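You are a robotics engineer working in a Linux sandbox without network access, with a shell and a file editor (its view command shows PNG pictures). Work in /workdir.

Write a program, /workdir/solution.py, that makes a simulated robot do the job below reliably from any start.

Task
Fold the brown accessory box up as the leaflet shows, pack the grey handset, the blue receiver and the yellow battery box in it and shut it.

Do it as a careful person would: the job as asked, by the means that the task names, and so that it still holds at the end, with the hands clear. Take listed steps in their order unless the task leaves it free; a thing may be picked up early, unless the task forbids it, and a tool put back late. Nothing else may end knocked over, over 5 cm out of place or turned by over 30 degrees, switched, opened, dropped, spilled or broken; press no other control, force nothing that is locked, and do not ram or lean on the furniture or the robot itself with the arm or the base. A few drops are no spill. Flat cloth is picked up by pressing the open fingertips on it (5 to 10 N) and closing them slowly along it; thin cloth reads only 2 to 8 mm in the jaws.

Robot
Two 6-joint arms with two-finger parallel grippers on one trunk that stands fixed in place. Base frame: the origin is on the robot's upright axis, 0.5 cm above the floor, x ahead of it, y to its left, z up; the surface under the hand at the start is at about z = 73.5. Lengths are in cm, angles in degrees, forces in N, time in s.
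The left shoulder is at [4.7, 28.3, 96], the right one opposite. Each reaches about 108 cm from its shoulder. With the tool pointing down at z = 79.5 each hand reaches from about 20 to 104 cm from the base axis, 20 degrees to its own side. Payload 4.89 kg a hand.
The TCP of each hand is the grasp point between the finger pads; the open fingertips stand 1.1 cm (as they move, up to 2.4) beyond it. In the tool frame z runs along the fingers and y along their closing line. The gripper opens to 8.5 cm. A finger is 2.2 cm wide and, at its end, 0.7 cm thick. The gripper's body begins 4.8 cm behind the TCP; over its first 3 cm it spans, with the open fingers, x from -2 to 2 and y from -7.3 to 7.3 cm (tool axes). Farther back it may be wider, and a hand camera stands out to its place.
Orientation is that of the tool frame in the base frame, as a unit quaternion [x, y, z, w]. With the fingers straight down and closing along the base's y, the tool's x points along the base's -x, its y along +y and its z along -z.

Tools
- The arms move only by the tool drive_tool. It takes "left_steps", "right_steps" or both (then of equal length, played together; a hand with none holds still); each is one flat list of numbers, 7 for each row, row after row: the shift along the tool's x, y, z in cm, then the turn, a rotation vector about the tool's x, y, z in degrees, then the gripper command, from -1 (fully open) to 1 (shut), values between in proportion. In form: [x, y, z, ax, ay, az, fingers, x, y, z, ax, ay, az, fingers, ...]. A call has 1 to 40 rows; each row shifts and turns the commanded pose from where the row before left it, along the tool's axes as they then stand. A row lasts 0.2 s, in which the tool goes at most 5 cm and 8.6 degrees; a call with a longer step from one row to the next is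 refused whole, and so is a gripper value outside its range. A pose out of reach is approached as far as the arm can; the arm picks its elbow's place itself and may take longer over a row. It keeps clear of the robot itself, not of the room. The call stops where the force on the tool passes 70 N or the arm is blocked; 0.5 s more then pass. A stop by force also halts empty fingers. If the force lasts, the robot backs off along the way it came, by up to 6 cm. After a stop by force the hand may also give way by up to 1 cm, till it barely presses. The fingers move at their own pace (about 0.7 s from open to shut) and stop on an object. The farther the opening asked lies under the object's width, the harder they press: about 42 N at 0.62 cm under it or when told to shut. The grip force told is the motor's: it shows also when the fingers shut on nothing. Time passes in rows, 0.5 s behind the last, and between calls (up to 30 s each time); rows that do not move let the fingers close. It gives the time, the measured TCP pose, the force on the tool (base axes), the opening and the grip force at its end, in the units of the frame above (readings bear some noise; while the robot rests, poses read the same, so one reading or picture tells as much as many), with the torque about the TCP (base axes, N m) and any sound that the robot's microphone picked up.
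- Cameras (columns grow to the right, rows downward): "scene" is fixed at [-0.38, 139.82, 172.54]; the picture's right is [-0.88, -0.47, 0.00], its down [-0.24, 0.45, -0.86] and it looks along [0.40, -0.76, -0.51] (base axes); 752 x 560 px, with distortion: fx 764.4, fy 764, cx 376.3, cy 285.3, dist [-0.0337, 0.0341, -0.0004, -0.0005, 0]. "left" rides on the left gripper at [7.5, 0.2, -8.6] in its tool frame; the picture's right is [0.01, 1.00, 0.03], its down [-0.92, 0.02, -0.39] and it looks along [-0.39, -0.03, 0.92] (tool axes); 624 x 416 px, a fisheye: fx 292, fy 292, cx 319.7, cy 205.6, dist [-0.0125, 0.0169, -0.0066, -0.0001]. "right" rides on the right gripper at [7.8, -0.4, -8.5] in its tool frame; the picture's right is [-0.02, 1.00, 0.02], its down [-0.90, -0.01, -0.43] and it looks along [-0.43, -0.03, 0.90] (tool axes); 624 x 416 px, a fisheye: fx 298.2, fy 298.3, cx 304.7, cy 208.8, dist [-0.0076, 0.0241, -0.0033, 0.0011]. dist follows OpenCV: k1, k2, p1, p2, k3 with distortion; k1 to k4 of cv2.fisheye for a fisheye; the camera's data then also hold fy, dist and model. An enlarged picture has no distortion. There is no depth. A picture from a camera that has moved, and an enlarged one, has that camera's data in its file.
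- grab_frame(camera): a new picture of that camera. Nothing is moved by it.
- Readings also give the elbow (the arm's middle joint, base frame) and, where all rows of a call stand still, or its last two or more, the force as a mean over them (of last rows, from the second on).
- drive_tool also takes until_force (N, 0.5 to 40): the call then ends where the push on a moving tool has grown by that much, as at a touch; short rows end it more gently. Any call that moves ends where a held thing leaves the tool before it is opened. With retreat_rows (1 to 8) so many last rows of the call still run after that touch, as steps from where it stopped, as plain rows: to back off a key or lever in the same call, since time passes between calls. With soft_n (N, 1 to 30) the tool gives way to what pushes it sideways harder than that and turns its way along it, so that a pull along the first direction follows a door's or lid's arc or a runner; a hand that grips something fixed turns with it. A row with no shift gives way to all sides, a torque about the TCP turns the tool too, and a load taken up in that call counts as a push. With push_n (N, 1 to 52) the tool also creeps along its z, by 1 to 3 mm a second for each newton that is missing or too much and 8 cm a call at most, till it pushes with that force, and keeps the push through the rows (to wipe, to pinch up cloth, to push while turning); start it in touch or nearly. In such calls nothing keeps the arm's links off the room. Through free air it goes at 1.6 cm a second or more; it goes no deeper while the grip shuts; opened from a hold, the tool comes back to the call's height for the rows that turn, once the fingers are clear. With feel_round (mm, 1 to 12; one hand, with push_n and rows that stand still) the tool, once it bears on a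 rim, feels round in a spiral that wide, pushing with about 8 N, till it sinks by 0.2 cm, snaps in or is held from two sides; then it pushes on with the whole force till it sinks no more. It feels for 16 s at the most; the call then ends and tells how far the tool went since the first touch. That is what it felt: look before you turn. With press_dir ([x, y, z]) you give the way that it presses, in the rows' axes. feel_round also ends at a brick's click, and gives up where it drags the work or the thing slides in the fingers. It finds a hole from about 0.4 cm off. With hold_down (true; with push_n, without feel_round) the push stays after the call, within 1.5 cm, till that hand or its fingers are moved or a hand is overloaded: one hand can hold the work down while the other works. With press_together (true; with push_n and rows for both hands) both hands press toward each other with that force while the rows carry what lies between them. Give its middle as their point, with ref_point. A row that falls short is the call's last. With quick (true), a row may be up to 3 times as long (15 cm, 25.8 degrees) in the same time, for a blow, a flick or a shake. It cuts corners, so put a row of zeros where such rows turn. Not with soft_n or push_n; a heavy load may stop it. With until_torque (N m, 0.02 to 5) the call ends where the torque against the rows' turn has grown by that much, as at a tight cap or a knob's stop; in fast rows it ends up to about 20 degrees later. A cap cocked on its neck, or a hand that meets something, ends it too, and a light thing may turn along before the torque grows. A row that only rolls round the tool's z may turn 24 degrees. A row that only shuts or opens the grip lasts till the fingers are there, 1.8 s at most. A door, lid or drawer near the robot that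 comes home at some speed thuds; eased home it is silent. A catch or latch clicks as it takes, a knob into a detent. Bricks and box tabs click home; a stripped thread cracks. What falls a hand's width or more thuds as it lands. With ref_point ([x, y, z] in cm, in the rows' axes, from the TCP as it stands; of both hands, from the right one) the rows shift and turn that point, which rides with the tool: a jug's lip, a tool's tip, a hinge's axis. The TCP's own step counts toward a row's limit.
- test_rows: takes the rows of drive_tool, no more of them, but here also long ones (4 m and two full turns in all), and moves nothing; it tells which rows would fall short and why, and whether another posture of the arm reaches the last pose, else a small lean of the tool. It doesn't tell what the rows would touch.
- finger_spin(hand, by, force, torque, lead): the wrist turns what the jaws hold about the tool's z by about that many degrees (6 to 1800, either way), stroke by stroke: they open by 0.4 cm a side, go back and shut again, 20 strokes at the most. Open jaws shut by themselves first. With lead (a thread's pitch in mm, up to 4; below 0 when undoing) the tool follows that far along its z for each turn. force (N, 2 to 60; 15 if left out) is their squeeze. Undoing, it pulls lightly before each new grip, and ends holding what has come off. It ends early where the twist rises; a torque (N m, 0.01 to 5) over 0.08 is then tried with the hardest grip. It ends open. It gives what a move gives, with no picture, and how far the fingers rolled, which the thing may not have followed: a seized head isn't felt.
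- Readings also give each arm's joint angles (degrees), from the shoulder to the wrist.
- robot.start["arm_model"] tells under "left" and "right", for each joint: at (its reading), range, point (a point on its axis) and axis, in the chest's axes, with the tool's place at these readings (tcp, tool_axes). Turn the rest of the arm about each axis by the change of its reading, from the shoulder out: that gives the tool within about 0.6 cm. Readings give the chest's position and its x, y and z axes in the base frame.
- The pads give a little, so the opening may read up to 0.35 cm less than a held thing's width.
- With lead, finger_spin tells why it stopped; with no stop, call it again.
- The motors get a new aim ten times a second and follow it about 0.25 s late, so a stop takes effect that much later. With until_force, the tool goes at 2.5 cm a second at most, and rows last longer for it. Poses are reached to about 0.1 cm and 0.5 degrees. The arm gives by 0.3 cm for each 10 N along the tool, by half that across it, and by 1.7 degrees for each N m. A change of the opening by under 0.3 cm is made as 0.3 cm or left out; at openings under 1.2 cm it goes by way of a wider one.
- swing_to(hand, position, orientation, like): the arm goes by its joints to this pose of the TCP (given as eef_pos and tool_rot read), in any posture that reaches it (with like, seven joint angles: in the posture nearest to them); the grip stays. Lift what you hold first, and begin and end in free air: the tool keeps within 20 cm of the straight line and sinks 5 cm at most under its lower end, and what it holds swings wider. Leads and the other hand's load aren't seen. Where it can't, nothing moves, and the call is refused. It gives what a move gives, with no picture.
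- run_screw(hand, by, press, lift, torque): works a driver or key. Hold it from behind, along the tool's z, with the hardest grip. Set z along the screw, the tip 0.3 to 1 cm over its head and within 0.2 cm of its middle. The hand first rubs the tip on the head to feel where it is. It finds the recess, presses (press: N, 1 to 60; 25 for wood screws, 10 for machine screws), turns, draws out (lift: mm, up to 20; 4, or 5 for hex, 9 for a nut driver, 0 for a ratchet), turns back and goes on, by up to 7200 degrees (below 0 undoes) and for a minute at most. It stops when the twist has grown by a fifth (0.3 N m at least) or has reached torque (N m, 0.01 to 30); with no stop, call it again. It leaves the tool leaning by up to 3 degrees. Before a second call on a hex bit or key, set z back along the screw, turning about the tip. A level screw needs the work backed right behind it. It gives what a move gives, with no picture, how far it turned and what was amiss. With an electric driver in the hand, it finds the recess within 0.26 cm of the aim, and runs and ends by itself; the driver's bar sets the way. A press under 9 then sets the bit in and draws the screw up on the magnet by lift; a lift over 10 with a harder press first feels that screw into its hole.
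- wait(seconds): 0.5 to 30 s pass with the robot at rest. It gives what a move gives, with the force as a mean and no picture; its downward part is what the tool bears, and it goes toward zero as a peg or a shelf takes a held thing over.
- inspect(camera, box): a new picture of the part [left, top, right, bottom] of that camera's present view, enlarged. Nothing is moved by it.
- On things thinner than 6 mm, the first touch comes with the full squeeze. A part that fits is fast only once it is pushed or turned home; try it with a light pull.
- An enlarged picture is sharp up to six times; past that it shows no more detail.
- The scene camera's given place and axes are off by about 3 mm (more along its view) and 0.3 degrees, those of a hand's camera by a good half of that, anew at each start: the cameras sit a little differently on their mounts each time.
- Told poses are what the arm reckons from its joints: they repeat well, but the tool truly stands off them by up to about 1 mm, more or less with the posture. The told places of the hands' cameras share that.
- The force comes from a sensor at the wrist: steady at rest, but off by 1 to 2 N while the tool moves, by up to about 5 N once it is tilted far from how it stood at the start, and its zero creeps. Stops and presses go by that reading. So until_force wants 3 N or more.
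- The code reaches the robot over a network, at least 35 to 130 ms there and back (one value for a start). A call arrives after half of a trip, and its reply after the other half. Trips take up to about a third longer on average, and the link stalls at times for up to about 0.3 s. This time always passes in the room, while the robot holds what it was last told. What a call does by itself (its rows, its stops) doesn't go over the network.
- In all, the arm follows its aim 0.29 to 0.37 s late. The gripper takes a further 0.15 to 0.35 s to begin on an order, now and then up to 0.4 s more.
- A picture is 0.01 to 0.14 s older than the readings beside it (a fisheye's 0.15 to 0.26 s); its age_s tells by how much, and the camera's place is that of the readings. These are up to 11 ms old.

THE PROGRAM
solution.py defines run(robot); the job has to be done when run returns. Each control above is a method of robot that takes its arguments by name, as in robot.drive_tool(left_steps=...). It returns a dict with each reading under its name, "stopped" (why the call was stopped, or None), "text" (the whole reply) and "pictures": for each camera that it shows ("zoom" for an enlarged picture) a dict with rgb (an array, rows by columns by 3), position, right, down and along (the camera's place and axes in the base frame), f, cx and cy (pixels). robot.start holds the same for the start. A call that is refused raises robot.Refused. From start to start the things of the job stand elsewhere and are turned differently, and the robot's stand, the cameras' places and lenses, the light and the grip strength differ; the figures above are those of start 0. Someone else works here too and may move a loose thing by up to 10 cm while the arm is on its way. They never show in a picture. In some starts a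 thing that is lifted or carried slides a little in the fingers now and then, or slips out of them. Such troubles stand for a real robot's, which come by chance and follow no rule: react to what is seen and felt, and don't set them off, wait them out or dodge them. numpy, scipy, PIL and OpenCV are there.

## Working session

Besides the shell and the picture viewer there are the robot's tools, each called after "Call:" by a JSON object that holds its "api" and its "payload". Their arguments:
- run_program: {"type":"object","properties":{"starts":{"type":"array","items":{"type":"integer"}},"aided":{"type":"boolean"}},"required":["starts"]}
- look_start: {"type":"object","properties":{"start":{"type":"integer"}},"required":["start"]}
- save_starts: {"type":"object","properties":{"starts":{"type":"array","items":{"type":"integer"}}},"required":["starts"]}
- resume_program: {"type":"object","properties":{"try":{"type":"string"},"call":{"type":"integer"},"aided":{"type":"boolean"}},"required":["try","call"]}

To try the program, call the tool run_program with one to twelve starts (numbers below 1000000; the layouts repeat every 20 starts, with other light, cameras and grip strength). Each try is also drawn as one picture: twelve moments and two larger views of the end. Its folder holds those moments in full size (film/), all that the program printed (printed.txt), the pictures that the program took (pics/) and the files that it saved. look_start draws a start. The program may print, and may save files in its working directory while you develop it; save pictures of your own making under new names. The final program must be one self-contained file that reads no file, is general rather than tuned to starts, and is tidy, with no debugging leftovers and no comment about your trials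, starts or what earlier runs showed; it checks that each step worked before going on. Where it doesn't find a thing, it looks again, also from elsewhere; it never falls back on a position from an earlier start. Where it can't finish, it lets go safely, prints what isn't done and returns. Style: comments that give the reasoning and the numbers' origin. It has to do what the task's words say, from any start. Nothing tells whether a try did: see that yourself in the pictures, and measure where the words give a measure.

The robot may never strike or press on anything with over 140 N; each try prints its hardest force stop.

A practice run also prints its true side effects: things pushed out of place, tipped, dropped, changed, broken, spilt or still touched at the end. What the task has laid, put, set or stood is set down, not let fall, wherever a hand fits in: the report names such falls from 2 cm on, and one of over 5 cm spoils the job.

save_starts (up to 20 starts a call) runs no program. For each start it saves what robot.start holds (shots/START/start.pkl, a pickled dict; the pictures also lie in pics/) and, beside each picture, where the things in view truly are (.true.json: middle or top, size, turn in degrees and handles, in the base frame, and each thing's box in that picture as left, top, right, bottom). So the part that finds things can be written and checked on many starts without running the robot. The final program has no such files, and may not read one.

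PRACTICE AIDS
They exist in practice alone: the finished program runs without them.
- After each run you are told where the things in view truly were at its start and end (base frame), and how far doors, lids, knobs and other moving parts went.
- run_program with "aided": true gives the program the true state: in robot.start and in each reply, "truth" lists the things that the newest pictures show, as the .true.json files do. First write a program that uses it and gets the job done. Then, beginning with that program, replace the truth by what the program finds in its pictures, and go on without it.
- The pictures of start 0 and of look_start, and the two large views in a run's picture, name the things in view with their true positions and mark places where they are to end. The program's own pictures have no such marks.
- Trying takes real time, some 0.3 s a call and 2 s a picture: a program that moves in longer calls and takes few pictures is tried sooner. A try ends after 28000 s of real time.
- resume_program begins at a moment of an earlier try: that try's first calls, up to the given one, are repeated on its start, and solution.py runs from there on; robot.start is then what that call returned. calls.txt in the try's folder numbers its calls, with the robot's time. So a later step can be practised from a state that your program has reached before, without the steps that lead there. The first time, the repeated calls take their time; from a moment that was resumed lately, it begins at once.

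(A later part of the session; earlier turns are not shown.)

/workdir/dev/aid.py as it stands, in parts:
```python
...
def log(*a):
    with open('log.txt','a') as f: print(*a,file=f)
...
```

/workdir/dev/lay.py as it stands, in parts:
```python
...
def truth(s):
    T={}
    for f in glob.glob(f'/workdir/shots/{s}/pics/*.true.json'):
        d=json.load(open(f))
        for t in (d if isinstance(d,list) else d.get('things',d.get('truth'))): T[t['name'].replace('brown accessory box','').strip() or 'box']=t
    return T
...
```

Call:
{"api": "run_program", "payload": {"starts": [1,7,8,9,11,14,16,17], "aided": true}}

```text
start 1: the program ran to its end; ended at 619 s after 401 calls; force stops 0; side effects: none; picture: runs/033_start1/film.png
truly, at the start (base frame, cm): brown accessory box middle [65.7, -0.3, 74.0], turned -138.0 degrees; grey handset middle [83.3, -35.0, 74.8], turned -15.0 degrees; brown accessory box inside top [65.8, -0.4, 74.2], turned -138.0 degrees; blue receiver middle [58.9, -35.5, 75.1], turned -57.0 degrees; yellow battery box middle [93.1, 17.4, 74.7], turned -13.0 degrees; brown accessory box left front ear middle [66.7, 14.6, 74.0], turned to -0.0 degrees (shut 90.0, open 0.0); brown accessory box left side middle [73.6, 6.9, 74.0], turned to 0.0 degrees (shut 90.0, open 0.0); brown accessory box wall top middle [57.2, 9.1, 74.0], turned to 0.0 degrees (shut 90.0, open 0.0); brown accessory box inner wall middle [55.6, 10.8, 74.0], turned to 0.0 degrees (shut 90.0, open 0.0); brown accessory box front wall middle [58.8, 7.3, 74.0], turned to -0.0 degrees (shut 90.0, open 0.0); brown accessory box left back ear middle [80.4, -0.7, 74.0], turned to 0.0 degrees (shut 90.0, open 0.0); brown accessory box right front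 ear middle [50.8, 0.3, 74.0], turned to -0.0 degrees (shut 90.0, open 0.0); brown accessory box back wall middle [72.5, -7.9, 74.0], turned to -0.0 degrees (shut 90.0, open 0.0); brown accessory box right side middle [57.7, -7.5, 74.0], turned to 0.0 degrees (shut 90.0, open 0.0); brown accessory box right lid wing middle [71.9, -21.8, 74.0], turned to 0.0 degrees (shut 90.0, open 0.0); brown accessory box right back ear middle [64.5, -15.0, 74.0], turned to 0.0 degrees (shut 90.0, open 0.0)
truly, at the end (base frame, cm): brown accessory box middle [66.2, 5.9, 74.0], turned -179.0 degrees; brown accessory box inside top [66.2, 5.8, 74.2], turned -179.0 degrees; brown accessory box wall top middle [66.1, 13.8, 78.1], turned to 93.1 degrees (shut 90.0, open 0.0); brown accessory box front wall middle [66.1, 14.1, 76.1], turned to 89.3 degrees (shut 90.0, open 0.0); brown accessory box lid flap middle [66.1, 13.0, 76.9], turned to 87.1 degrees (shut 90.0, open 0.0); brown accessory box inner wall middle [66.1, 13.4, 76.1], turned to 85.9 degrees (shut 90.0, open 0.0); brown accessory box right side middle [57.6, 5.8, 76.1], turned to 89.7 degrees (shut 90.0, open 0.0); brown accessory box right lid wing middle [58.0, 5.4, 76.8], turned to 89.7 degrees (shut 90.0, open 0.0); brown accessory box lid middle [66.2, 5.2, 78.3], turned to 91.8 degrees (shut 90.0, open 0.0); brown accessory box right back ear middle [60.0, -2.0, 76.1], turned to 89.3 degrees (shut 90.0, open 0.0); brown accessory box back wall middle [66.4, -2.3, 76.1], turned to 86.7 degrees (shut 90.0, open 0.0); brown accessory box left side middle [74.9, 6.1, 76.1], turned to 89.5 degrees (shut 90.0, open 0.0)
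truly, parts that move: brown accessory box left front ear turns from 90 (shut) to 0 (open) degrees: -0 at the start, -70.5 to 145.5 on the way, 89.5 at the end; brown accessory box left side turns from 90 (shut) to 0 (open) degrees: 0 at the start, 0 to 158.1 on the way, 89.5 at the end; brown accessory box wall top turns from 90 (shut) to 0 (open) degrees: 0 at the start, 0 to 95.1 on the way, 93.1 at the end; brown accessory box inner wall turns from 90 (shut) to 0 (open) degrees: 0 at the start, 0 to 133.4 on the way, 85.9 at the end; brown accessory box front wall turns from 90 (shut) to 0 (open) degrees: -0 at the start, -0 to 90.7 on the way, 89.3 at the end; brown accessory box left back ear turns from 90 (shut) to 0 (open) degrees: 0 at the start, -70.5 to 147.1 on the way, 89.3 at the end; brown accessory box right front ear turns from 90 (shut) to 0 (open) degrees: -0 at the start, -45.6 to 151.4 on the way, 89.5 at the end; brown accessory box back wall turns from 90 (shut) to 0 (open) degrees: -0 at the start, -0.6 to 90.6 on the way, 86.7 at the end
Looking again: the fingers did not get hold of the battery box
The box is folded, packed and shut.

start 7: the program ran to its end; ended at 540 s after 333 calls; force stops 0; side effects: none; picture: runs/033_start7/film.png
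truly, at the start (base frame, cm): brown accessory box middle [62.6, -20.8, 74.5], turned 14.0 degrees; grey handset middle [57.7, -43.0, 75.3], turned -86.0 degrees; brown accessory box inside top [62.5, -20.7, 74.7], turned 14.0 degrees; blue receiver middle [87.2, -25.8, 75.6], turned -148.0 degrees; yellow battery box middle [64.5, 13.3, 75.2], turned 109.0 degrees; brown accessory box lid flap middle [55.3, 7.4, 74.5], turned to 0.0 degrees (shut 90.0, open 0.0); brown accessory box lid middle [57.6, -1.5, 74.5], turned to 0.0 degrees (shut 90.0, open 0.0); brown accessory box left front ear middle [54.8, -33.6, 74.5], turned to -0.0 degrees (shut 90.0, open 0.0); brown accessory box right lid wing middle [67.0, 1.2, 74.5], turned to 0.0 degrees (shut 90.0, open 0.0); brown accessory box left lid wing middle [48.1, -3.7, 74.5], turned to 0.0 degrees (shut 90.0, open 0.0); brown accessory box left side middle [52.2, -23.5, 74.5], turned to 0.0 degrees (shut 90.0, open 0.0); brown accessory box back wall middle [60.0, -10.9, 74.5], turned to -0.0 degrees (shut 90.0, open 0.0); brown accessory box front wall middle [65.1, -30.7, 74.5], turned to -0.0 degrees (shut 90.0, open 0.0); brown accessory box wall top middle [65.7, -33.0, 74.5], turned to 0.0 degrees (shut 90.0, open 0.0); brown accessory box inner wall middle [66.3, -35.3, 74.5], turned to 0.0 degrees (shut 90.0, open 0.0); brown accessory box right back ear middle [70.4, -8.3, 74.5], turned to 0.0 degrees (shut 90.0, open 0.0)
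truly, at the end (base frame, cm): brown accessory box middle [62.6, -4.5, 74.5], turned 1.0 degrees; brown accessory box inside top [62.6, -4.3, 74.7], turned 1.0 degrees; brown accessory box wall top middle [62.7, -12.3, 78.6], turned to 90.2 degrees (shut 90.0, open 0.0); brown accessory box front wall middle [62.7, -12.7, 76.6], turned to 89.3 degrees (shut 90.0, open 0.0); brown accessory box lid flap middle [62.7, -11.5, 77.4], turned to 87.1 degrees (shut 90.0, open 0.0); brown accessory box left side middle [54.0, -4.6, 76.6], turned to 89.3 degrees (shut 90.0, open 0.0); brown accessory box left lid wing middle [54.4, -4.2, 77.3], turned to 89.9 degrees (shut 90.0, open 0.0); brown accessory box lid middle [62.6, -3.8, 78.8], turned to 92.0 degrees (shut 90.0, open 0.0); brown accessory box left back ear middle [56.2, 3.3, 76.6], turned to 89.3 degrees (shut 90.0, open 0.0); brown accessory box back wall middle [62.6, 3.8, 76.6], turned to 86.8 degrees (shut 90.0, open 0.0); brown accessory box right side middle [71.3, -4.4, 76.6], turned to 89.0 degrees (shut 90.0, open 0.0)
truly, parts that move: brown accessory box lid flap turns from 90 (shut) to 0 (open) degrees: 0 at the start, 0 to 106.3 on the way, 87.1 at the end; brown accessory box lid turns from 90 (shut) to 0 (open) degrees: 0 at the start, -0.1 to 92 on the way, 92 at the end; brown accessory box left front ear turns from 90 (shut) to 0 (open) degrees: -0 at the start, -68.2 to 150.4 on the way, 89.5 at the end; brown accessory box right lid wing turns from 90 (shut) to 0 (open) degrees: 0 at the start, 0 to 160.2 on the way, 93.3 at the end; brown accessory box left lid wing turns from 90 (shut) to 0 (open) degrees: 0 at the start, 0 to 158.4 on the way, 89.9 at the end; brown accessory box left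 side turns from 90 (shut) to 0 (open) degrees: 0 at the start, 0 to 157.4 on the way, 89.3 at the end; brown accessory box back wall turns from 90 (shut) to 0 (open) degrees: -0 at the start, -0.3 to 90.6 on the way, 86.8 at the end; brown accessory box front wall turns from 90 (shut) to 0 (open) degrees: -0 at the start, -0.1 to 90.6 on the way, 89.3 at the end
The box is folded, packed and shut.

start 8: the program ran to its end; ended at 357 s after 215 calls; force stops 0; side effects: none; picture: runs/033_start8/film.png
truly, at the start (base frame, cm): brown accessory box middle [61.8, -9.2, 73.7], turned -31.0 degrees; grey handset middle [66.3, -32.6, 74.5], turned 74.0 degrees; brown accessory box inside top [61.9, -9.1, 73.8], turned -31.0 degrees; blue receiver middle [54.2, -45.8, 74.8], turned 23.0 degrees; yellow battery box middle [59.8, 17.8, 74.3], turned 133.0 degrees; brown accessory box left back ear middle [57.8, 5.0, 73.7], turned to 0.0 degrees (shut 90.0, open 0.0); brown accessory box left lid wing middle [63.7, 13.1, 73.7], turned to 0.0 degrees (shut 90.0, open 0.0); brown accessory box left side middle [52.6, -3.7, 73.7], turned to 0.0 degrees (shut 90.0, open 0.0); brown accessory box lid middle [72.0, 7.9, 73.7], turned to 0.0 degrees (shut 90.0, open 0.0); brown accessory box back wall middle [67.0, -0.4, 73.7], turned to -0.0 degrees (shut 90.0, open 0.0); brown accessory box lid flap middle [76.7, 15.9, 73.7], turned to 0.0 degrees (shut 90.0, open 0.0); brown accessory box left front ear middle [47.3, -12.7, 73.7], turned to -0.0 degrees (shut 90.0, open 0.0); brown accessory box right lid wing middle [80.5, 3.1, 73.7], turned to 0.0 degrees (shut 90.0, open 0.0); brown accessory box right back ear middle [76.2, -6.0, 73.7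], turned to 0.0 degrees (shut 90.0, open 0.0); brown accessory box right front ear middle [65.7, -23.6, 73.7], turned to -0.0 degrees (shut 90.0, open 0.0); brown accessory box inner wall middle [54.1, -22.1, 73.7], turned to 0.0 degrees (shut 90.0, open 0.0)
truly, at the end (base frame, cm): brown accessory box middle [63.4, -1.7, 73.7], turned -2.0 degrees; grey handset middle [66.3, -32.6, 74.5], turned 74.0 degrees; brown accessory box inside top [63.4, -1.6, 73.8], turned -2.0 degrees; blue receiver middle [54.2, -45.8, 74.8], turned 23.0 degrees; yellow battery box middle [53.7, 38.5, 74.3], turned 180.0 degrees; brown accessory box lid flap middle [64.3, 27.4, 73.7], turned to 0.0 degrees (shut 90.0, open 0.0); brown accessory box left lid wing middle [54.2, 18.7, 73.7], turned to 0.0 degrees (shut 90.0, open 0.0); brown accessory box lid middle [64.0, 18.2, 73.7], turned to 0.0 degrees (shut 90.0, open 0.0); brown accessory box wall top middle [63.1, -9.6, 77.8], turned to 93.2 degrees (shut 90.0, open 0.0); brown accessory box front wall middle [63.1, -9.9, 75.8], turned to 89.3 degrees (shut 90.0, open 0.0); brown accessory box right lid wing middle [73.7, 18.1, 73.7], turned to 0.0 degrees (shut 90.0, open 0.0); brown accessory box inner wall middle [63.1, -9.2, 75.7], turned to 85.8 degrees (shut 90.0, open 0.0); brown accessory box left back ear middle [57.3, 6.4, 75.7], turned to 86.2 degrees (shut 90.0, open 0.0); brown accessory box back wall middle [63.7, 8.5, 73.7], turned to -0.0 degrees (shut 90.0, open 0.0); brown accessory box right back ear middle [69.9, 5.9, 75.7], turned to 89.8 degrees (shut 90.0, open 0.0); brown accessory box left side middle [54.7, -1.5, 75.8], turned to 89.7 degrees (shut 90.0, open 0.0)
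truly, parts that move: brown accessory box left back ear turns from 90 (shut) to 0 (open) degrees: 0 at the start, -70.8 to 149.7 on the way, 86.2 at the end; brown accessory box left lid wing turns from 90 (shut) to 0 (open) degrees: 0 at the start, 0 to 0 on the way, 0 at the end; brown accessory box left side turns from 90 (shut) to 0 (open) degrees: 0 at the start, 0 to 158.2 on the way, 89.7 at the end; brown accessory box lid turns from 90 (shut) to 0 (open) degrees: 0 at the start, -0.3 to 0 on the way, 0 at the end; brown accessory box back wall turns from 90 (shut) to 0 (open) degrees: -0 at the start, -0.3 to 0.2 on the way, -0 at the end; brown accessory box lid flap turns from 90 (shut) to 0 (open) degrees: 0 at the start, 0 to 0 on the way, 0 at the end; brown accessory box left front ear turns from 90 (shut) to 0 (open) degrees: -0 at the start, -70.8 to 145.9 on the way, 89.5 at the end; brown accessory box right lid wing turns from 90 (shut) to 0 (open) degrees: 0 at the start, 0 to 0 on the way, 0 at the end
Looking again: the battery box is no longer where it was
Looking again: the box is no longer where it was
Looking again: the box is no longer where it was
Stopped: these would not stay folded: front. Not done: the front wall, the lid's wings, the lid's flap, packing the handset, packing the receiver, packing the battery box, shutting the box.

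start 9: the program ran to its end; ended at 242 s after 153 calls; force stops 0; side effects: none; picture: runs/033_start9/film.png
truly, at the start (base frame, cm): brown accessory box middle [70.5, -13.0, 73.6], turned 123.0 degrees; grey handset middle [75.7, -40.9, 74.4], turned 17.0 degrees; brown accessory box inside top [70.4, -13.1, 73.7], turned 123.0 degrees; blue receiver middle [59.2, -40.1, 74.7], turned 90.0 degrees; yellow battery box middle [66.9, 7.8, 74.2], turned -5.0 degrees; brown accessory box lid flap middle [46.1, -29.0, 73.6], turned to 0.0 degrees (shut 90.0, open 0.0); brown accessory box left lid wing middle [59.0, -32.2, 73.6], turned to 0.0 degrees (shut 90.0, open 0.0); brown accessory box lid middle [53.9, -23.9, 73.6], turned to 0.0 degrees (shut 90.0, open 0.0); brown accessory box right lid wing middle [48.3, -15.9, 73.6], turned to 0.0 degrees (shut 90.0, open 0.0); brown accessory box left back ear middle [67.9, -27.5, 73.6], turned to 0.0 degrees (shut 90.0, open 0.0); brown accessory box right side middle [64.7, -4.0, 73.6], turned to 0.0 degrees (shut 90.0, open 0.0); brown accessory box back wall middle [62.0, -18.6, 73.6], turned to -0.0 degrees (shut 90.0, open 0.0); brown accessory box right front ear middle [73.4, 1.7, 73.6], turned to -0.0 degrees (shut 90.0, open 0.0); brown accessory box right back ear middle [56.2, -9.6, 73.6], turned to 0.0 degrees (shut 90.0, open 0.0)
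truly, at the end (base frame, cm): brown accessory box middle [70.5, -13.0, 73.6], turned 123.0 degrees; grey handset middle [75.7, -40.9, 74.4], turned 17.0 degrees; brown accessory box inside top [70.4, -13.1, 73.7], turned 123.0 degrees; blue receiver middle [60.1, -50.0, 74.7], turned 90.0 degrees; yellow battery box middle [69.4, 16.6, 74.2], turned -6.0 degrees; brown accessory box left lid wing middle [59.0, -32.2, 73.6], turned to 0.0 degrees (shut 90.0, open 0.0); brown accessory box lid flap middle [46.1, -29.0, 73.6], turned to 0.0 degrees (shut 90.0, open 0.0); brown accessory box lid middle [53.9, -23.9, 73.6], turned to -0.0 degrees (shut 90.0, open 0.0); brown accessory box left back ear middle [67.9, -27.5, 73.6], turned to 0.0 degrees (shut 90.0, open 0.0); brown accessory box back wall middle [62.0, -18.6, 73.6], turned to 0.0 degrees (shut 90.0, open 0.0); brown accessory box right lid wing middle [48.3, -15.9, 73.6], turned to 0.0 degrees (shut 90.0, open 0.0); brown accessory box left side middle [76.4, -21.9, 73.6], turned to 0.0 degrees (shut 90.0, open 0.0); brown accessory box right back ear middle [56.2, -9.6, 73.6], turned to 0.0 degrees (shut 90.0, open 0.0); brown accessory box right side middle [64.7, -4.0, 73.6], turned to 0.0 degrees (shut 90.0, open 0.0); brown accessory box left front ear middle [85.1, -16.2, 73.6], turned to 0.0 degrees (shut 90.0, open 0.0); brown accessory box front wall middle [79.1, -7.4, 73.6], turned to 0.0 degrees (shut 90.0, open 0.0)
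truly, parts that move: brown accessory box lid flap turns from 90 (shut) to 0 (open) degrees: 0 at the start, 0 to 0 on the way, 0 at the end; brown accessory box left lid wing turns from 90 (shut) to 0 (open) degrees: 0 at the start, 0 to 0 on the way, 0 at the end; brown accessory box lid turns from 90 (shut) to 0 (open) degrees: 0 at the start, 0 to 0 on the way, -0 at the end; brown accessory box right lid wing turns from 90 (shut) to 0 (open) degrees: 0 at the start, 0 to 0 on the way, 0 at the end; brown accessory box left back ear turns from 90 (shut) to 0 (open) degrees: 0 at the start, 0 to 0 on the way, 0 at the end; brown accessory box right side turns from 90 (shut) to 0 (open) degrees: 0 at the start, 0 to 0 on the way, 0 at the end; brown accessory box back wall turns from 90 (shut) to 0 (open) degrees: -0 at the start, -0 to -0 on the way, 0 at the end; brown accessory box right front ear turns from 90 (shut) to 0 (open) degrees: -0 at the start, -0 to -0 on the way, 0 at the end
Looking again: the fingers did not get hold of the battery box
Looking again: the fingers did not get hold of the battery box
Looking again: the fingers did not get hold of the battery box
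Looking again: the battery box slipped out of the fingers
Looking again: the battery box slipped out of the fingers
Stopped: the battery box could not be moved. Not done: making room, the sides, the ears, the front wall, the lid's wings, the lid's flap, packing the handset, packing the receiver, packing the battery box, shutting the box.

start 11: the program ran to its end; ended at 58 s after 42 calls; force stops 0; side effects: none; picture: runs/033_start11/film.png
truly, at the start (base frame, cm): brown accessory box middle [74.9, -4.1, 73.7], turned 38.0 degrees; grey handset middle [88.5, -30.9, 74.5], turned 170.0 degrees; brown accessory box inside top [74.8, -3.9, 73.8], turned 38.0 degrees; blue receiver middle [74.0, -36.2, 74.8], turned -60.0 degrees; yellow battery box middle [67.4, 44.6, 74.3], turned -16.0 degrees; brown accessory box left front ear middle [72.9, -18.8, 73.7], turned to -0.0 degrees (shut 90.0, open 0.0); brown accessory box lid flap middle [56.9, 18.9, 73.7], turned to 0.0 degrees (shut 90.0, open 0.0); brown accessory box right lid wing middle [70.1, 17.9, 73.7], turned to 0.0 degrees (shut 90.0, open 0.0); brown accessory box lid middle [62.6, 11.6, 73.7], turned to 0.0 degrees (shut 90.0, open 0.0); brown accessory box inner wall middle [84.2, -15.8, 73.7], turned to 0.0 degrees (shut 90.0, open 0.0); brown accessory box wall top middle [82.7, -14.0, 73.7], turned to 0.0 degrees (shut 90.0, open 0.0); brown accessory box left side middle [66.5, -10.7, 73.7], turned to 0.0 degrees (shut 90.0, open 0.0); brown accessory box front wall middle [81.2, -12.1, 73.7], turned to -0.0 degrees (shut 90.0, open 0.0); brown accessory box left lid wing middle [54.8, 5.8, 73.7], turned to 0.0 degrees (shut 90.0, open 0.0); brown accessory box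 back wall middle [68.6, 4.0, 73.7], turned to -0.0 degrees (shut 90.0, open 0.0); brown accessory box right back ear middle [77.1, 10.5, 73.7], turned to 0.0 degrees (shut 90.0, open 0.0)
truly, at the end (base frame, cm): brown accessory box middle [74.9, -4.1, 73.7], turned 38.0 degrees; grey handset middle [88.5, -30.9, 74.5], turned 170.0 degrees; brown accessory box inside top [74.8, -3.9, 73.8], turned 38.0 degrees; blue receiver middle [74.0, -36.2, 74.8], turned -60.0 degrees; yellow battery box middle [67.4, 44.6, 74.3], turned -16.0 degrees; brown accessory box lid flap middle [56.9, 18.9, 73.7], turned to 0.0 degrees (shut 90.0, open 0.0); brown accessory box right lid wing middle [70.1, 17.9, 73.7], turned to 0.0 degrees (shut 90.0, open 0.0); brown accessory box left front ear middle [72.9, -18.8, 73.7], turned to -0.0 degrees (shut 90.0, open 0.0); brown accessory box lid middle [62.6, 11.6, 73.7], turned to 0.0 degrees (shut 90.0, open 0.0); brown accessory box left side middle [66.5, -10.7, 73.7], turned to 0.0 degrees (shut 90.0, open 0.0); brown accessory box left lid wing middle [54.8, 5.8, 73.7], turned to 0.0 degrees (shut 90.0, open 0.0); brown accessory box right back ear middle [77.1, 10.5, 73.7], turned to 0.0 degrees (shut 90.0, open 0.0); brown accessory box left back ear middle [60.3, -2.7, 73.7], turned to 0.0 degrees (shut 90.0, open 0.0); brown accessory box back wall middle [68.6, 4.0, 73.7], turned to -0.0 degrees (shut 90.0, open 0.0); brown accessory box wall top middle [82.7, -14.0, 73.7], turned to 0.0 degrees (shut 90.0, open 0.0); brown accessory box inner wall middle [84.2, -15.8, 73.7], turned to 0.0 degrees (shut 90.0, open 0.0)
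truly, parts that move: brown accessory box left front ear turns from 90 (shut) to 0 (open) degrees: -0 at the start, -0 to -0 on the way, -0 at the end; brown accessory box lid flap turns from 90 (shut) to 0 (open) degrees: 0 at the start, 0 to 0 on the way, 0 at the end; brown accessory box right lid wing turns from 90 (shut) to 0 (open) degrees: 0 at the start, 0 to 0 on the way, 0 at the end; brown accessory box lid turns from 90 (shut) to 0 (open) degrees: 0 at the start, 0 to 0 on the way, 0 at the end; brown accessory box inner wall turns from 90 (shut) to 0 (open) degrees: 0 at the start, 0 to 0 on the way, 0 at the end; brown accessory box wall top turns from 90 (shut) to 0 (open) degrees: 0 at the start, 0 to 0 on the way, 0 at the end; brown accessory box left side turns from 90 (shut) to 0 (open) degrees: 0 at the start, 0 to 0 on the way, 0 at the end; brown accessory box front wall turns from 90 (shut) to 0 (open) degrees: -0 at the start, -0 to -0 on the way, -0 at the end
Looking again: the box is no longer where it was
Looking again: the box is no longer where it was
Looking again: the box is no longer where it was
Stopped: the table's height could not be felt. Not done: making room, the sides, the ears, the front wall, the lid's wings, the lid's flap, packing the handset, packing the receiver, packing the battery box, shutting the box.

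start 14: the program ran to its end; ended at 683 s after 407 calls; force stops 0; side effects: none; picture: runs/033_start14/film.png
truly, at the start (base frame, cm): brown accessory box middle [68.6, -1.7, 73.3], turned 134.0 degrees; grey handset middle [58.7, -36.9, 74.1], turned -159.0 degrees; brown accessory box inside top [68.5, -1.8, 73.4], turned 134.0 degrees; blue receiver middle [80.2, -28.6, 74.4], turned -85.0 degrees; yellow battery box middle [62.5, 19.6, 73.9], turned 108.0 degrees; brown accessory box left lid wing middle [60.7, -22.7, 73.3], turned to 0.0 degrees (shut 90.0, open 0.0); brown accessory box lid flap middle [47.5, -21.8, 73.3], turned to 0.0 degrees (shut 90.0, open 0.0); brown accessory box right front ear middle [68.7, 13.2, 73.3], turned to -0.0 degrees (shut 90.0, open 0.0); brown accessory box lid middle [54.2, -15.4, 73.3], turned to 0.0 degrees (shut 90.0, open 0.0); brown accessory box right side middle [61.2, 6.1, 73.3], turned to 0.0 degrees (shut 90.0, open 0.0); brown accessory box left back ear middle [68.6, -16.4, 73.3], turned to 0.0 degrees (shut 90.0, open 0.0); brown accessory box inner wall middle [79.4, 8.7, 73.3], turned to 0.0 degrees (shut 90.0, open 0.0); brown accessory box wall top middle [77.7, 7.1, 73.3], turned to 0.0 degrees (shut 90.0, open 0.0); brown accessory box front wall middle [76.0, 5.4, 73.3], turned to -0.0 degrees (shut 90.0, open 0.0); brown accessory box back wall middle [61.2, -8.7, 73.3], turned to -0.0 degrees (shut 90.0, open 0.0); brown accessory box right back ear middle [53.9, -1.0, 73.3], turned to 0.0 degrees (shut 90.0, open 0.0)
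truly, at the end (base frame, cm): brown accessory box middle [63.4, 7.8, 73.3], turned 179.0 degrees; brown accessory box inside top [63.4, 7.7, 73.4], turned 179.0 degrees; brown accessory box wall top middle [63.5, 15.7, 77.4], turned to 92.0 degrees (shut 90.0, open 0.0); brown accessory box front wall middle [63.5, 16.0, 75.3], turned to 89.3 degrees (shut 90.0, open 0.0); brown accessory box lid flap middle [63.5, 14.9, 76.2], turned to 87.3 degrees (shut 90.0, open 0.0); brown accessory box inner wall middle [63.5, 15.3, 75.3], turned to 87.0 degrees (shut 90.0, open 0.0); brown accessory box right lid wing middle [55.2, 7.6, 76.1], turned to 89.7 degrees (shut 90.0, open 0.0); brown accessory box right side middle [54.8, 8.0, 75.3], turned to 89.6 degrees (shut 90.0, open 0.0); brown accessory box lid middle [63.4, 7.1, 77.6], turned to 91.6 degrees (shut 90.0, open 0.0); brown accessory box left lid wing middle [71.6, 7.3, 76.1], turned to 89.6 degrees (shut 90.0, open 0.0); brown accessory box left side middle [72.1, 7.7, 75.3], turned to 89.4 degrees (shut 90.0, open 0.0); brown accessory box back wall middle [63.3, -0.4, 75.3], turned to 86.7 degrees (shut 90.0, open 0.0)
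truly, parts that move: brown accessory box left lid wing turns from 90 (shut) to 0 (open) degrees: 0 at the start, 0 to 154.7 on the way, 89.6 at the end; brown accessory box lid flap turns from 90 (shut) to 0 (open) degrees: 0 at the start, 0 to 107.9 on the way, 87.3 at the end; brown accessory box right front ear turns from 90 (shut) to 0 (open) degrees: -0 at the start, -46.6 to 151.9 on the way, 89.5 at the end; brown accessory box lid turns from 90 (shut) to 0 (open) degrees: 0 at the start, -0.1 to 91.6 on the way, 91.6 at the end; brown accessory box right side turns from 90 (shut) to 0 (open) degrees: 0 at the start, 0 to 151.2 on the way, 89.6 at the end; brown accessory box left back ear turns from 90 (shut) to 0 (open) degrees: 0 at the start, -70.3 to 153.6 on the way, 89.3 at the end; brown accessory box inner wall turns from 90 (shut) to 0 (open) degrees: 0 at the start, 0 to 125.3 on the way, 87 at the end; brown accessory box wall top turns from 90 (shut) to 0 (open) degrees: 0 at the start, 0 to 94 on the way, 92 at the end
The box is folded, packed and shut.

start 16: the program ran to its end; ended at 496 s after 293 calls; force stops 0; side effects: none; picture: runs/033_start16/film.png
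truly, at the start (base frame, cm): brown accessory box middle [71.5, -0.8, 74.3], turned 5.0 degrees; grey handset middle [63.9, -38.7, 75.1], turned 21.0 degrees; brown accessory box inside top [71.5, -0.7, 74.4], turned 5.0 degrees; blue receiver middle [94.3, -16.7, 75.4], turned 12.0 degrees; yellow battery box middle [73.5, 48.4, 74.9], turned -19.0 degrees; brown accessory box left front ear middle [61.7, -12.1, 74.3], turned to -0.0 degrees (shut 90.0, open 0.0); brown accessory box inner wall middle [72.8, -15.7, 74.3], turned to 0.0 degrees (shut 90.0, open 0.0); brown accessory box wall top middle [72.6, -13.4, 74.3], turned to 0.0 degrees (shut 90.0, open 0.0); brown accessory box front wall middle [72.4, -11.0, 74.3], turned to -0.0 degrees (shut 90.0, open 0.0); brown accessory box left lid wing middle [60.1, 18.5, 74.3], turned to 0.0 degrees (shut 90.0, open 0.0); brown accessory box left back ear middle [60.0, 8.4, 74.3], turned to 0.0 degrees (shut 90.0, open 0.0); brown accessory box left side middle [60.8, -1.7, 74.3], turned to 0.0 degrees (shut 90.0, open 0.0); brown accessory box lid middle [69.8, 19.0, 74.3], turned to 0.0 degrees (shut 90.0, open 0.0); brown accessory box lid flap middle [69.1, 28.2, 74.3], turned to 0.0 degrees (shut 90.0, open 0.0); brown accessory box right front ear middle [83.0, -10.3, 74.3], turned to -0.0 degrees (shut 90.0, open 0.0); brown accessory box back wall middle [70.7, 9.4, 74.3], turned to -0.0 degrees (shut 90.0, open 0.0)
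truly, at the end (base frame, cm): brown accessory box middle [67.3, -4.4, 74.3], turned -2.0 degrees; brown accessory box inside top [67.3, -4.2, 74.4], turned -2.0 degrees; brown accessory box wall top middle [67.0, -12.2, 78.4], turned to 87.9 degrees (shut 90.0, open 0.0); brown accessory box front wall middle [67.0, -12.5, 76.3], turned to 89.3 degrees (shut 90.0, open 0.0); brown accessory box lid flap middle [67.1, -11.4, 77.0], turned to 86.9 degrees (shut 90.0, open 0.0); brown accessory box left side middle [58.7, -4.0, 76.3], turned to 90.7 degrees (shut 90.0, open 0.0); brown accessory box left lid wing middle [59.2, -3.6, 77.0], turned to 90.0 degrees (shut 90.0, open 0.0); brown accessory box lid middle [67.4, -3.6, 78.5], turned to 92.2 degrees (shut 90.0, open 0.0); brown accessory box back wall middle [67.6, 3.9, 76.3], turned to 86.8 degrees (shut 90.0, open 0.0); brown accessory box right side middle [76.0, -4.7, 76.3], turned to 89.0 degrees (shut 90.0, open 0.0)
truly, parts that move: brown accessory box left front ear turns from 90 (shut) to 0 (open) degrees: -0 at the start, -68.7 to 147.1 on the way, 89.5 at the end; brown accessory box inner wall turns from 90 (shut) to 0 (open) degrees: 0 at the start, 0 to 137.6 on the way, 91.1 at the end; brown accessory box wall top turns from 90 (shut) to 0 (open) degrees: 0 at the start, 0 to 89.9 on the way, 87.9 at the end; brown accessory box front wall turns from 90 (shut) to 0 (open) degrees: -0 at the start, -0.1 to 90.8 on the way, 89.3 at the end; brown accessory box left lid wing turns from 90 (shut) to 0 (open) degrees: 0 at the start, 0 to 161.6 on the way, 90 at the end; brown accessory box left back ear turns from 90 (shut) to 0 (open) degrees: 0 at the start, -68.7 to 151.8 on the way, 89.3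 at the end; brown accessory box left side turns from 90 (shut) to 0 (open) degrees: 0 at the start, 0 to 157.6 on the way, 90.7 at the end; brown accessory box lid turns from 90 (shut) to 0 (open) degrees: 0 at the start, -0.8 to 92.2 on the way, 92.2 at the end
The box is folded, packed and shut.

start 17: the program ran to its end; ended at 546 s after 326 calls; force stops 0; side effects: none; picture: runs/033_start17/film.png
truly, at the start (base frame, cm): brown accessory box middle [64.6, -20.8, 73.4], turned -3.0 degrees; grey handset middle [63.2, -50.9, 74.2], turned 171.0 degrees; brown accessory box inside top [64.7, -20.6, 73.6], turned -3.0 degrees; blue receiver middle [53.9, -46.6, 74.5], turned 151.0 degrees; yellow battery box middle [48.5, -6.9, 74.1], turned -131.0 degrees; brown accessory box left front ear middle [53.3, -30.5, 73.4], turned to -0.0 degrees (shut 90.0, open 0.0); brown accessory box left lid wing middle [56.1, 0.0, 73.4], turned to 0.0 degrees (shut 90.0, open 0.0); brown accessory box lid middle [65.9, -0.9, 73.4], turned to 0.0 degrees (shut 90.0, open 0.0); brown accessory box left back ear middle [54.6, -10.0, 73.4], turned to 0.0 degrees (shut 90.0, open 0.0); brown accessory box lid flap middle [66.4, 8.4, 73.4], turned to 0.0 degrees (shut 90.0, open 0.0); brown accessory box inner wall middle [63.7, -35.7, 73.4], turned to 0.0 degrees (shut 90.0, open 0.0); brown accessory box back wall middle [65.3, -10.6, 73.4], turned to -0.0 degrees (shut 90.0, open 0.0); brown accessory box wall top middle [63.9, -33.4, 73.4], turned to 0.0 degrees (shut 90.0, open 0.0); brown accessory box front wall middle [64.0, -31.0, 73.4], turned to -0.0 degrees (shut 90.0, open 0.0); brown accessory box left side middle [54.0, -20.1, 73.4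], turned to 0.0 degrees (shut 90.0, open 0.0); brown accessory box right lid wing middle [75.6, -1.2, 73.4], turned to 0.0 degrees (shut 90.0, open 0.0)
truly, at the end (base frame, cm): brown accessory box middle [63.1, -4.7, 73.4], turned 2.0 degrees; brown accessory box wall top middle [63.4, -12.6, 77.5], turned to 92.3 degrees (shut 90.0, open 0.0); brown accessory box front wall middle [63.4, -12.9, 75.5], turned to 89.3 degrees (shut 90.0, open 0.0); brown accessory box lid flap middle [63.4, -11.7, 76.2], turned to 87.0 degrees (shut 90.0, open 0.0); brown accessory box left side middle [54.5, -5.0, 75.5], turned to 89.7 degrees (shut 90.0, open 0.0); brown accessory box left lid wing middle [54.9, -4.6, 76.1], turned to 90.0 degrees (shut 90.0, open 0.0); brown accessory box lid middle [63.1, -4.0, 77.7], turned to 92.0 degrees (shut 90.0, open 0.0); brown accessory box back wall middle [62.8, 3.5, 75.5], turned to 86.8 degrees (shut 90.0, open 0.0); box leaflet middle [90.5, -21.1, 86.5], turned -92.0 degrees; brown accessory box right side middle [71.8, -4.4, 75.5], turned to 90.2 degrees (shut 90.0, open 0.0)
truly, parts that move: brown accessory box left front ear turns from 90 (shut) to 0 (open) degrees: -0 at the start, -69.6 to 148.7 on the way, 89.5 at the end; brown accessory box left lid wing turns from 90 (shut) to 0 (open) degrees: 0 at the start, 0 to 160.4 on the way, 90 at the end; brown accessory box lid turns from 90 (shut) to 0 (open) degrees: 0 at the start, -0.2 to 92 on the way, 92 at the end; brown accessory box left back ear turns from 90 (shut) to 0 (open) degrees: 0 at the start, -69.6 to 148.2 on the way, 89.3 at the end; brown accessory box lid flap turns from 90 (shut) to 0 (open) degrees: 0 at the start, 0 to 106.4 on the way, 87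 at the end; brown accessory box inner wall turns from 90 (shut) to 0 (open) degrees: 0 at the start, 0 to 129.2 on the way, 86.7 at the end; brown accessory box back wall turns from 90 (shut) to 0 (open) degrees: -0 at the start, -0.1 to 90.6 on the way, 86.8 at the end; brown accessory box wall top turns from 90 (shut) to 0 (open) degrees: 0 at the start, 0 to 94.2 on the way, 92.3 at the end
Looking again: the receiver slipped out of the fingers
The box is folded, packed and shut.
```

```bash
cd /workdir; for s in 11 9 8; do echo "### $s"; grep -v '^[0-9]' runs/033_start$s/log.txt | cut -c1-200; done
```

```text
### 11
  blank [74.86 -4.66 73.29 37.95] 0.96 0.85
  item handset [ 89.15 -31.79  73.3  170.06] 0.76 0.41
  item receiver [ 73.87 -36.89  73.26 120.1 ] 0.69 0.7
  item battery box [ 67.47  44.4   73.27 168.6 ] 0.8 0.61
  box match 0.66 1 0.66 [] []
== 12 14s located at [74.9 -4.1] 38.0 err [ 0.53 -0.2  -0.24] 0.2 
  confirm [-0.74  0.49  0.  ] -0.23 0.77
  AGAIN the box is no longer where it was
  box match 0.68 2 0.7 [] []
== 22 24s located at [74.9 -4.1] 38.0 err [ 0.53 -0.2  -0.24] 0.2 
  confirm [-0.72  0.51  0.  ] -0.16 0.81
  AGAIN the box is no longer where it was
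  box match 0.68 2 0.67 [] []
== 32 35s located at [74.9 -4.1] 38.0 err [ 0.51 -0.18 -0.24] 0.2 
  confirm [-0.7   0.49  0.  ] -0.08 0.83
  AGAIN the box is no longer where it was
TROUBLE the table's height could not be felt
== 42 58s END at [74.9 -4.1] 38.0 err [ 0.51 -0.18 -0.24] 0.2 
### 9
  blank [ 70.48 -13.05  73.44 123.17] 0.96 0.89
  item handset [ 76.09 -41.54  73.45  16.83] 0.72 0.51
  item receiver [ 59.1  -40.25  73.42  90.25] 0.78 0.78
  item battery box [ 66.8    7.93  73.43 172.23] 0.86 0.73
  box match 0.96 0 0.96 [] []
== 12 14s located at [ 70.5 -13. ] 123.0 err [ 0.26 -0.1   0.01] 0.2 
  confirm [-0.07 -0.05  0.  ] -0.1 0.94
  goal [63.    4.   73.55] 180 ['receiver', 'battery box']
  item receiver [ 59.12 -40.33  73.54  90.28] 0.91 0.98
  set down [ 0.04 -0.04 -0.06] [0.2 0.3 0. ]
  item receiver [ 59.98 -50.21  73.55  90.11] 0.84 1.0
  item battery box [ 67.1    7.98  73.55 174.22] 0.94 1.0
  AGAIN the fingers did not get hold of the battery box
  box match 0.97 0 0.97 [] []
== 49 76s located at [ 70.5 -13. ] 123.0 err [ 0.26 -0.08  0.13] 0.2 
  item battery box [ 66.85   8.06  73.55 171.71] 0.86 0.75
  item battery box [ 67.12   8.09  73.55 173.77] 0.93 1.0
  AGAIN the fingers did not get hold of the battery box
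  box match 0.96 0 0.96 [] []
== 71 113s located at [ 70.5 -13. ] 123.0 err [ 0.23 -0.07  0.13] 0.2 
  item battery box [ 66.86   8.16  73.54 171.37] 0.87 0.74
  item battery box [ 67.17   8.2   73.55 173.01] 0.93 1.0
  AGAIN the fingers did not get hold of the battery box
  box match 0.95 0 0.95 [] []
== 93 143s located at [ 70.5 -13. ] 123.0 err [ 0.23 -0.08  0.13] 0.2 
  item battery box [ 66.95   8.29  73.55 169.13] 0.87 0.78
  item battery box [ 67.16   8.3   73.55 172.1 ] 0.92 1.0
  AGAIN the battery box slipped out of the fingers
  box match 0.97 0 0.97 [] []
== 116 180s located at [ 70.5 -13. ] 123.0 err [ 0.24 -0.09  0.13] 0.2 
  item battery box [ 66.91   8.38  73.54 171.25] 0.86 0.84
  item battery box [ 67.22   8.41  73.55 171.9 ] 0.95 1.0
  AGAIN the battery box slipped out of the fingers
  box match 0.97 0 0.97 [] []
== 141 218s located at [ 70.5 -13. ] 123.0 err [ 0.24 -0.08  0.13] 0.2 
  item battery box [ 69.41  16.78  73.55 169.95] 0.82 0.74
TROUBLE the battery box could not be moved
== 153 242s END at [ 70.5 -13. ] 123.0 err [ 0.24 -0.08  0.13] 0.2 
### 8
  blank [ 61.54  -9.62  73.87 329.26] 0.95 0.97
  item handset [ 66.09 -32.95  73.91  73.93] 0.84 0.78
  item receiver [ 54.   -46.09  73.88  23.45] 0.79 0.76
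  item battery box [ 59.49  17.45  73.84 132.28] 0.91 0.83
  box match 0.73 1 0.73 [] []
== 12 14s located at [61.8 -9.2] -31.0 err [ 0.21 -0.06  0.34] 1.4 
  confirm [-0.09  0.18  0.  ] -0.29 0.88
  goal [63.   -2.   73.63] 0 ['battery box']
  item battery box [57.   16.   73.63 20.  ] 0.0 0.0
  AGAIN the battery box is no longer where it was
  box match 0.79 1 0.78 [] []
== 31 41s located at [61.8 -9.2] -31.0 err [0.23 0.   0.11] 1.2 
  item battery box [ 51.33  19.4   73.63 136.23] 0.89 0.98
  item battery box [ 51.43  19.75  73.64 136.78] 0.96 1.0
  set down [ 0.07 -0.02  0.11] [0.3 0.7 0.1]
  item battery box [53.52 38.37 73.63 -0.37] 0.93 1.0
  confirm [-0.45 -0.2   0.  ] -0.91 0.87
  box match 0.68 1 0.68 [] []
== 67 93s located at [63.5 -2. ] -2.0 err [ 0.19 -0.3   0.11] 0.1 
  goal [63.69 -2.3  73.63] -1.8910187369327758 []
-- done making room
  confirm [-0.12 -0.    0.  ] -0.08 0.89
   down [-0.02 -0.02 -0.13] slip [ 0.13 -0.    0.  ] F [-9.2 -0.5 12.1]
   down [-0.03 -0.01 -0.13] slip [-0.1  0.   0. ] F [ 8.3 -1.1 11.1]
  box match 0.7 1 0.7 [90, 90] [90, 90]
== 95 145s located at [63.5 -1.8] -2.0 err [ 0.09 -0.22  0.11] 0.4 LS91 RS90 LF-37 RF-36 LB-37 RB-36
-- done the sides
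  confirm [-0.11 -0.02  0.  ] 0.44 0.88
  confirm [-0.18  0.39  0.  ] 0.3 0.56
  box match 0.65 1 0.65 [85, 85, 85, 85] [85, 85, 85, 85]
== 127 215s located at [63.4 -1.8] -2.0 err [ 0.17 -0.28  0.11] 0.3 LS86 RS85 LF84 RF87 LB86 RB90
-- done the ears
  confirm [-0.4   0.07  0.  ] -0.02 0.77
   down [-0.03 -0.01 -0.13] slip [0.02 0.61 0.  ] F [-1.4 -5.9 12.2]
  box match 0.69 1 0.75 [90, 90, 90] [70, 90, 90]
== 162 268s located at [63.4 -2.1] -2.0 err [-0.03  0.37  0.11] 0.3 LS90 RS90 LF90 RF90 LB86 RB90 FW89 WT92 IW87
  confirm [-0.1  -0.76  0.  ] 0.27 0.85
  AGAIN the box is no longer where it was
  box match 0.8 1 0.76 [70, 90, 90] [70, 90, 90]
== 172 282s located at [63.4 -2.1] -2.0 err [-0.01  0.36  0.11] 0.3 LS90 RS90 LF90 RF90 LB86 RB90 FW89 WT92 IW87
  confirm [-0.11 -0.73  0.  ] 0.2 0.87
  box match 0.7 1 0.77 [90, 90, 90] [70, 90, 90]
== 201 325s located at [63.4 -1.7] -2.0 err [-0.13  0.3   0.11] 0.1 LS90 RS90 LF90 RF90 LB86 RB90 FW89 WT93 IW86
  confirm [-0.08 -0.75  0.  ] 0.21 0.86
  AGAIN the box is no longer where it was
  box match 0.77 1 0.76 [70, 90, 90] [70, 90, 90]
== 211 340s located at [63.4 -1.7] -2.0 err [-0.14  0.31  0.11] 0.1 LS90 RS90 LF90 RF90 LB86 RB90 FW89 WT93 IW86
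TROUBLE these would not stay folded: front
== 215 357s END at [63.4 -1.7] -2.0 err [-0.14  0.31  0.11] 0.1 LS90 RS90 LF90 RF90 LB86 RB90 FW89 WT93 IW86
```

```bash
cd /workdir && cat > dev/grips.py <<'E'
import json,glob,sys
for run in sorted(glob.glob('/workdir/runs/'+sys.argv[1])):
    rows={int(l.split()[0]):l.split() for l in open(run+'/log.txt') if l[0].isdigit()}
    print(run[-11:],end=' '); prev=None
    for l in open(run+'/truth.jsonl'):
        d=json.loads(l); r=d['r']; w=rows.get(d['n'])
        if w and w[1] in('pick','carry'):
            h='left' if w[3][0]=='l' else 'right'
            if r[h+'_gripper_width']<5.6: print(('\n    %d %s'%(d['n'],h[0]) if w[1]=='pick' else ''),f"{r[h+'_gripper_width']}/{r[h+'_grasp_force']}",end='')
    print()
E
python3 dev/grips.py '03[23]*'
```

```text
032_start16 
    174 r 4.0/20.1 4.0/19.7 4.0/20.2 4.0/20.1
    205 r 4.0/20.7 4.0/20.4 4.0/20.8 4.0/19.6
    236 r 4.03/20.9 4.03/20.6 4.03/20.8 4.03/20.1
    267 r 4.0/20.1 4.0/20.0 4.0/20.5 4.0/20.4
    298 r 4.0/20.0 4.0/19.9 4.0/20.8 4.0/20.3
032_start23 
    28 r 3.99/20.2 3.99/19.6 3.99/20.0
    255 r 3.99/20.1 3.99/20.4 3.99/20.2
    273 r 4.2/20.1 4.2/20.2 4.2/20.0
    291 l 5.21/19.8 5.21/20.6 5.21/19.6
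/032_start6 
    26 r 4.21/16.7 4.21/17.0 4.21/16.2
    259 r 4.0/16.6 4.0/16.8 4.0/16.5
    277 r 4.21/15.9 4.21/16.3 4.21/16.6
    295 l 5.2/16.9 5.2/17.2 5.2/17.3
/032_start9 
    26 r 3.92/0.1
    48 r 4.2/5.2 4.2/5.6 4.2/5.6
    64 l 5.2/5.1 5.2/5.3 5.2/5.7
/033_start1 
    276 r 3.99/16.9 3.99/17.7 3.99/17.3
    294 r 4.2/17.0 4.2/17.1 4.2/21.4
    312 l 4.93/0.1
    334 l 5.21/21.2 5.21/20.8 5.21/20.5
033_start11 
033_start14 
    27 r 4.0/20.3 4.0/20.1 4.0/20.7
    43 l 5.19/20.2 5.19/20.8 5.19/20.0
    71 r 4.21/20.2 4.21/20.7 4.21/20.9
    268 r 4.0/20.6 4.0/19.6 4.0/20.1
    286 r 4.21/20.6 4.21/20.4 4.21/20.4
    304 l 5.19/19.8 5.19/20.2 5.19/20.0
033_start16 
    186 r 4.03/19.6 4.03/20.4 4.03/20.2
    204 r 4.37/20.1 4.37/19.9 4.31/19.2
    226 l 5.21/20.0 5.21/20.6 5.21/20.6
033_start17 
    27 r 5.2/17.9 5.2/17.6 5.2/18.4
    199 r 4.0/17.8 4.0/18.1 4.0/17.7
    217 r 4.2/18.3 3.96/0.0
    241 r 4.2/17.9 4.2/17.5 4.2/18.5
    259 r 5.2/18.1 5.2/18.4 5.2/17.7
/033_start7 
    27 l 5.18/19.2 5.18/18.7 5.18/18.3
    230 r 4.0/19.2 4.0/19.0 4.0/19.2
    248 r 4.19/19.9 4.19/19.3 4.19/19.4
    266 l 5.18/18.9 5.18/19.4 5.18/18.9
/033_start8 
    47 l 5.21/19.1 5.21/18.5 5.21/18.2
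/033_start9 
    27 r 4.2/6.0 4.2/5.5 4.2/5.9
    43 l 5.2/4.7
    65 l 5.2/5.0
    87 l 5.2/4.4
    109 l 5.2/5.2 5.2/4.7
    132 l 5.2/5.2 5.2/5.6 4.76/0.1 4.76/0.1
```

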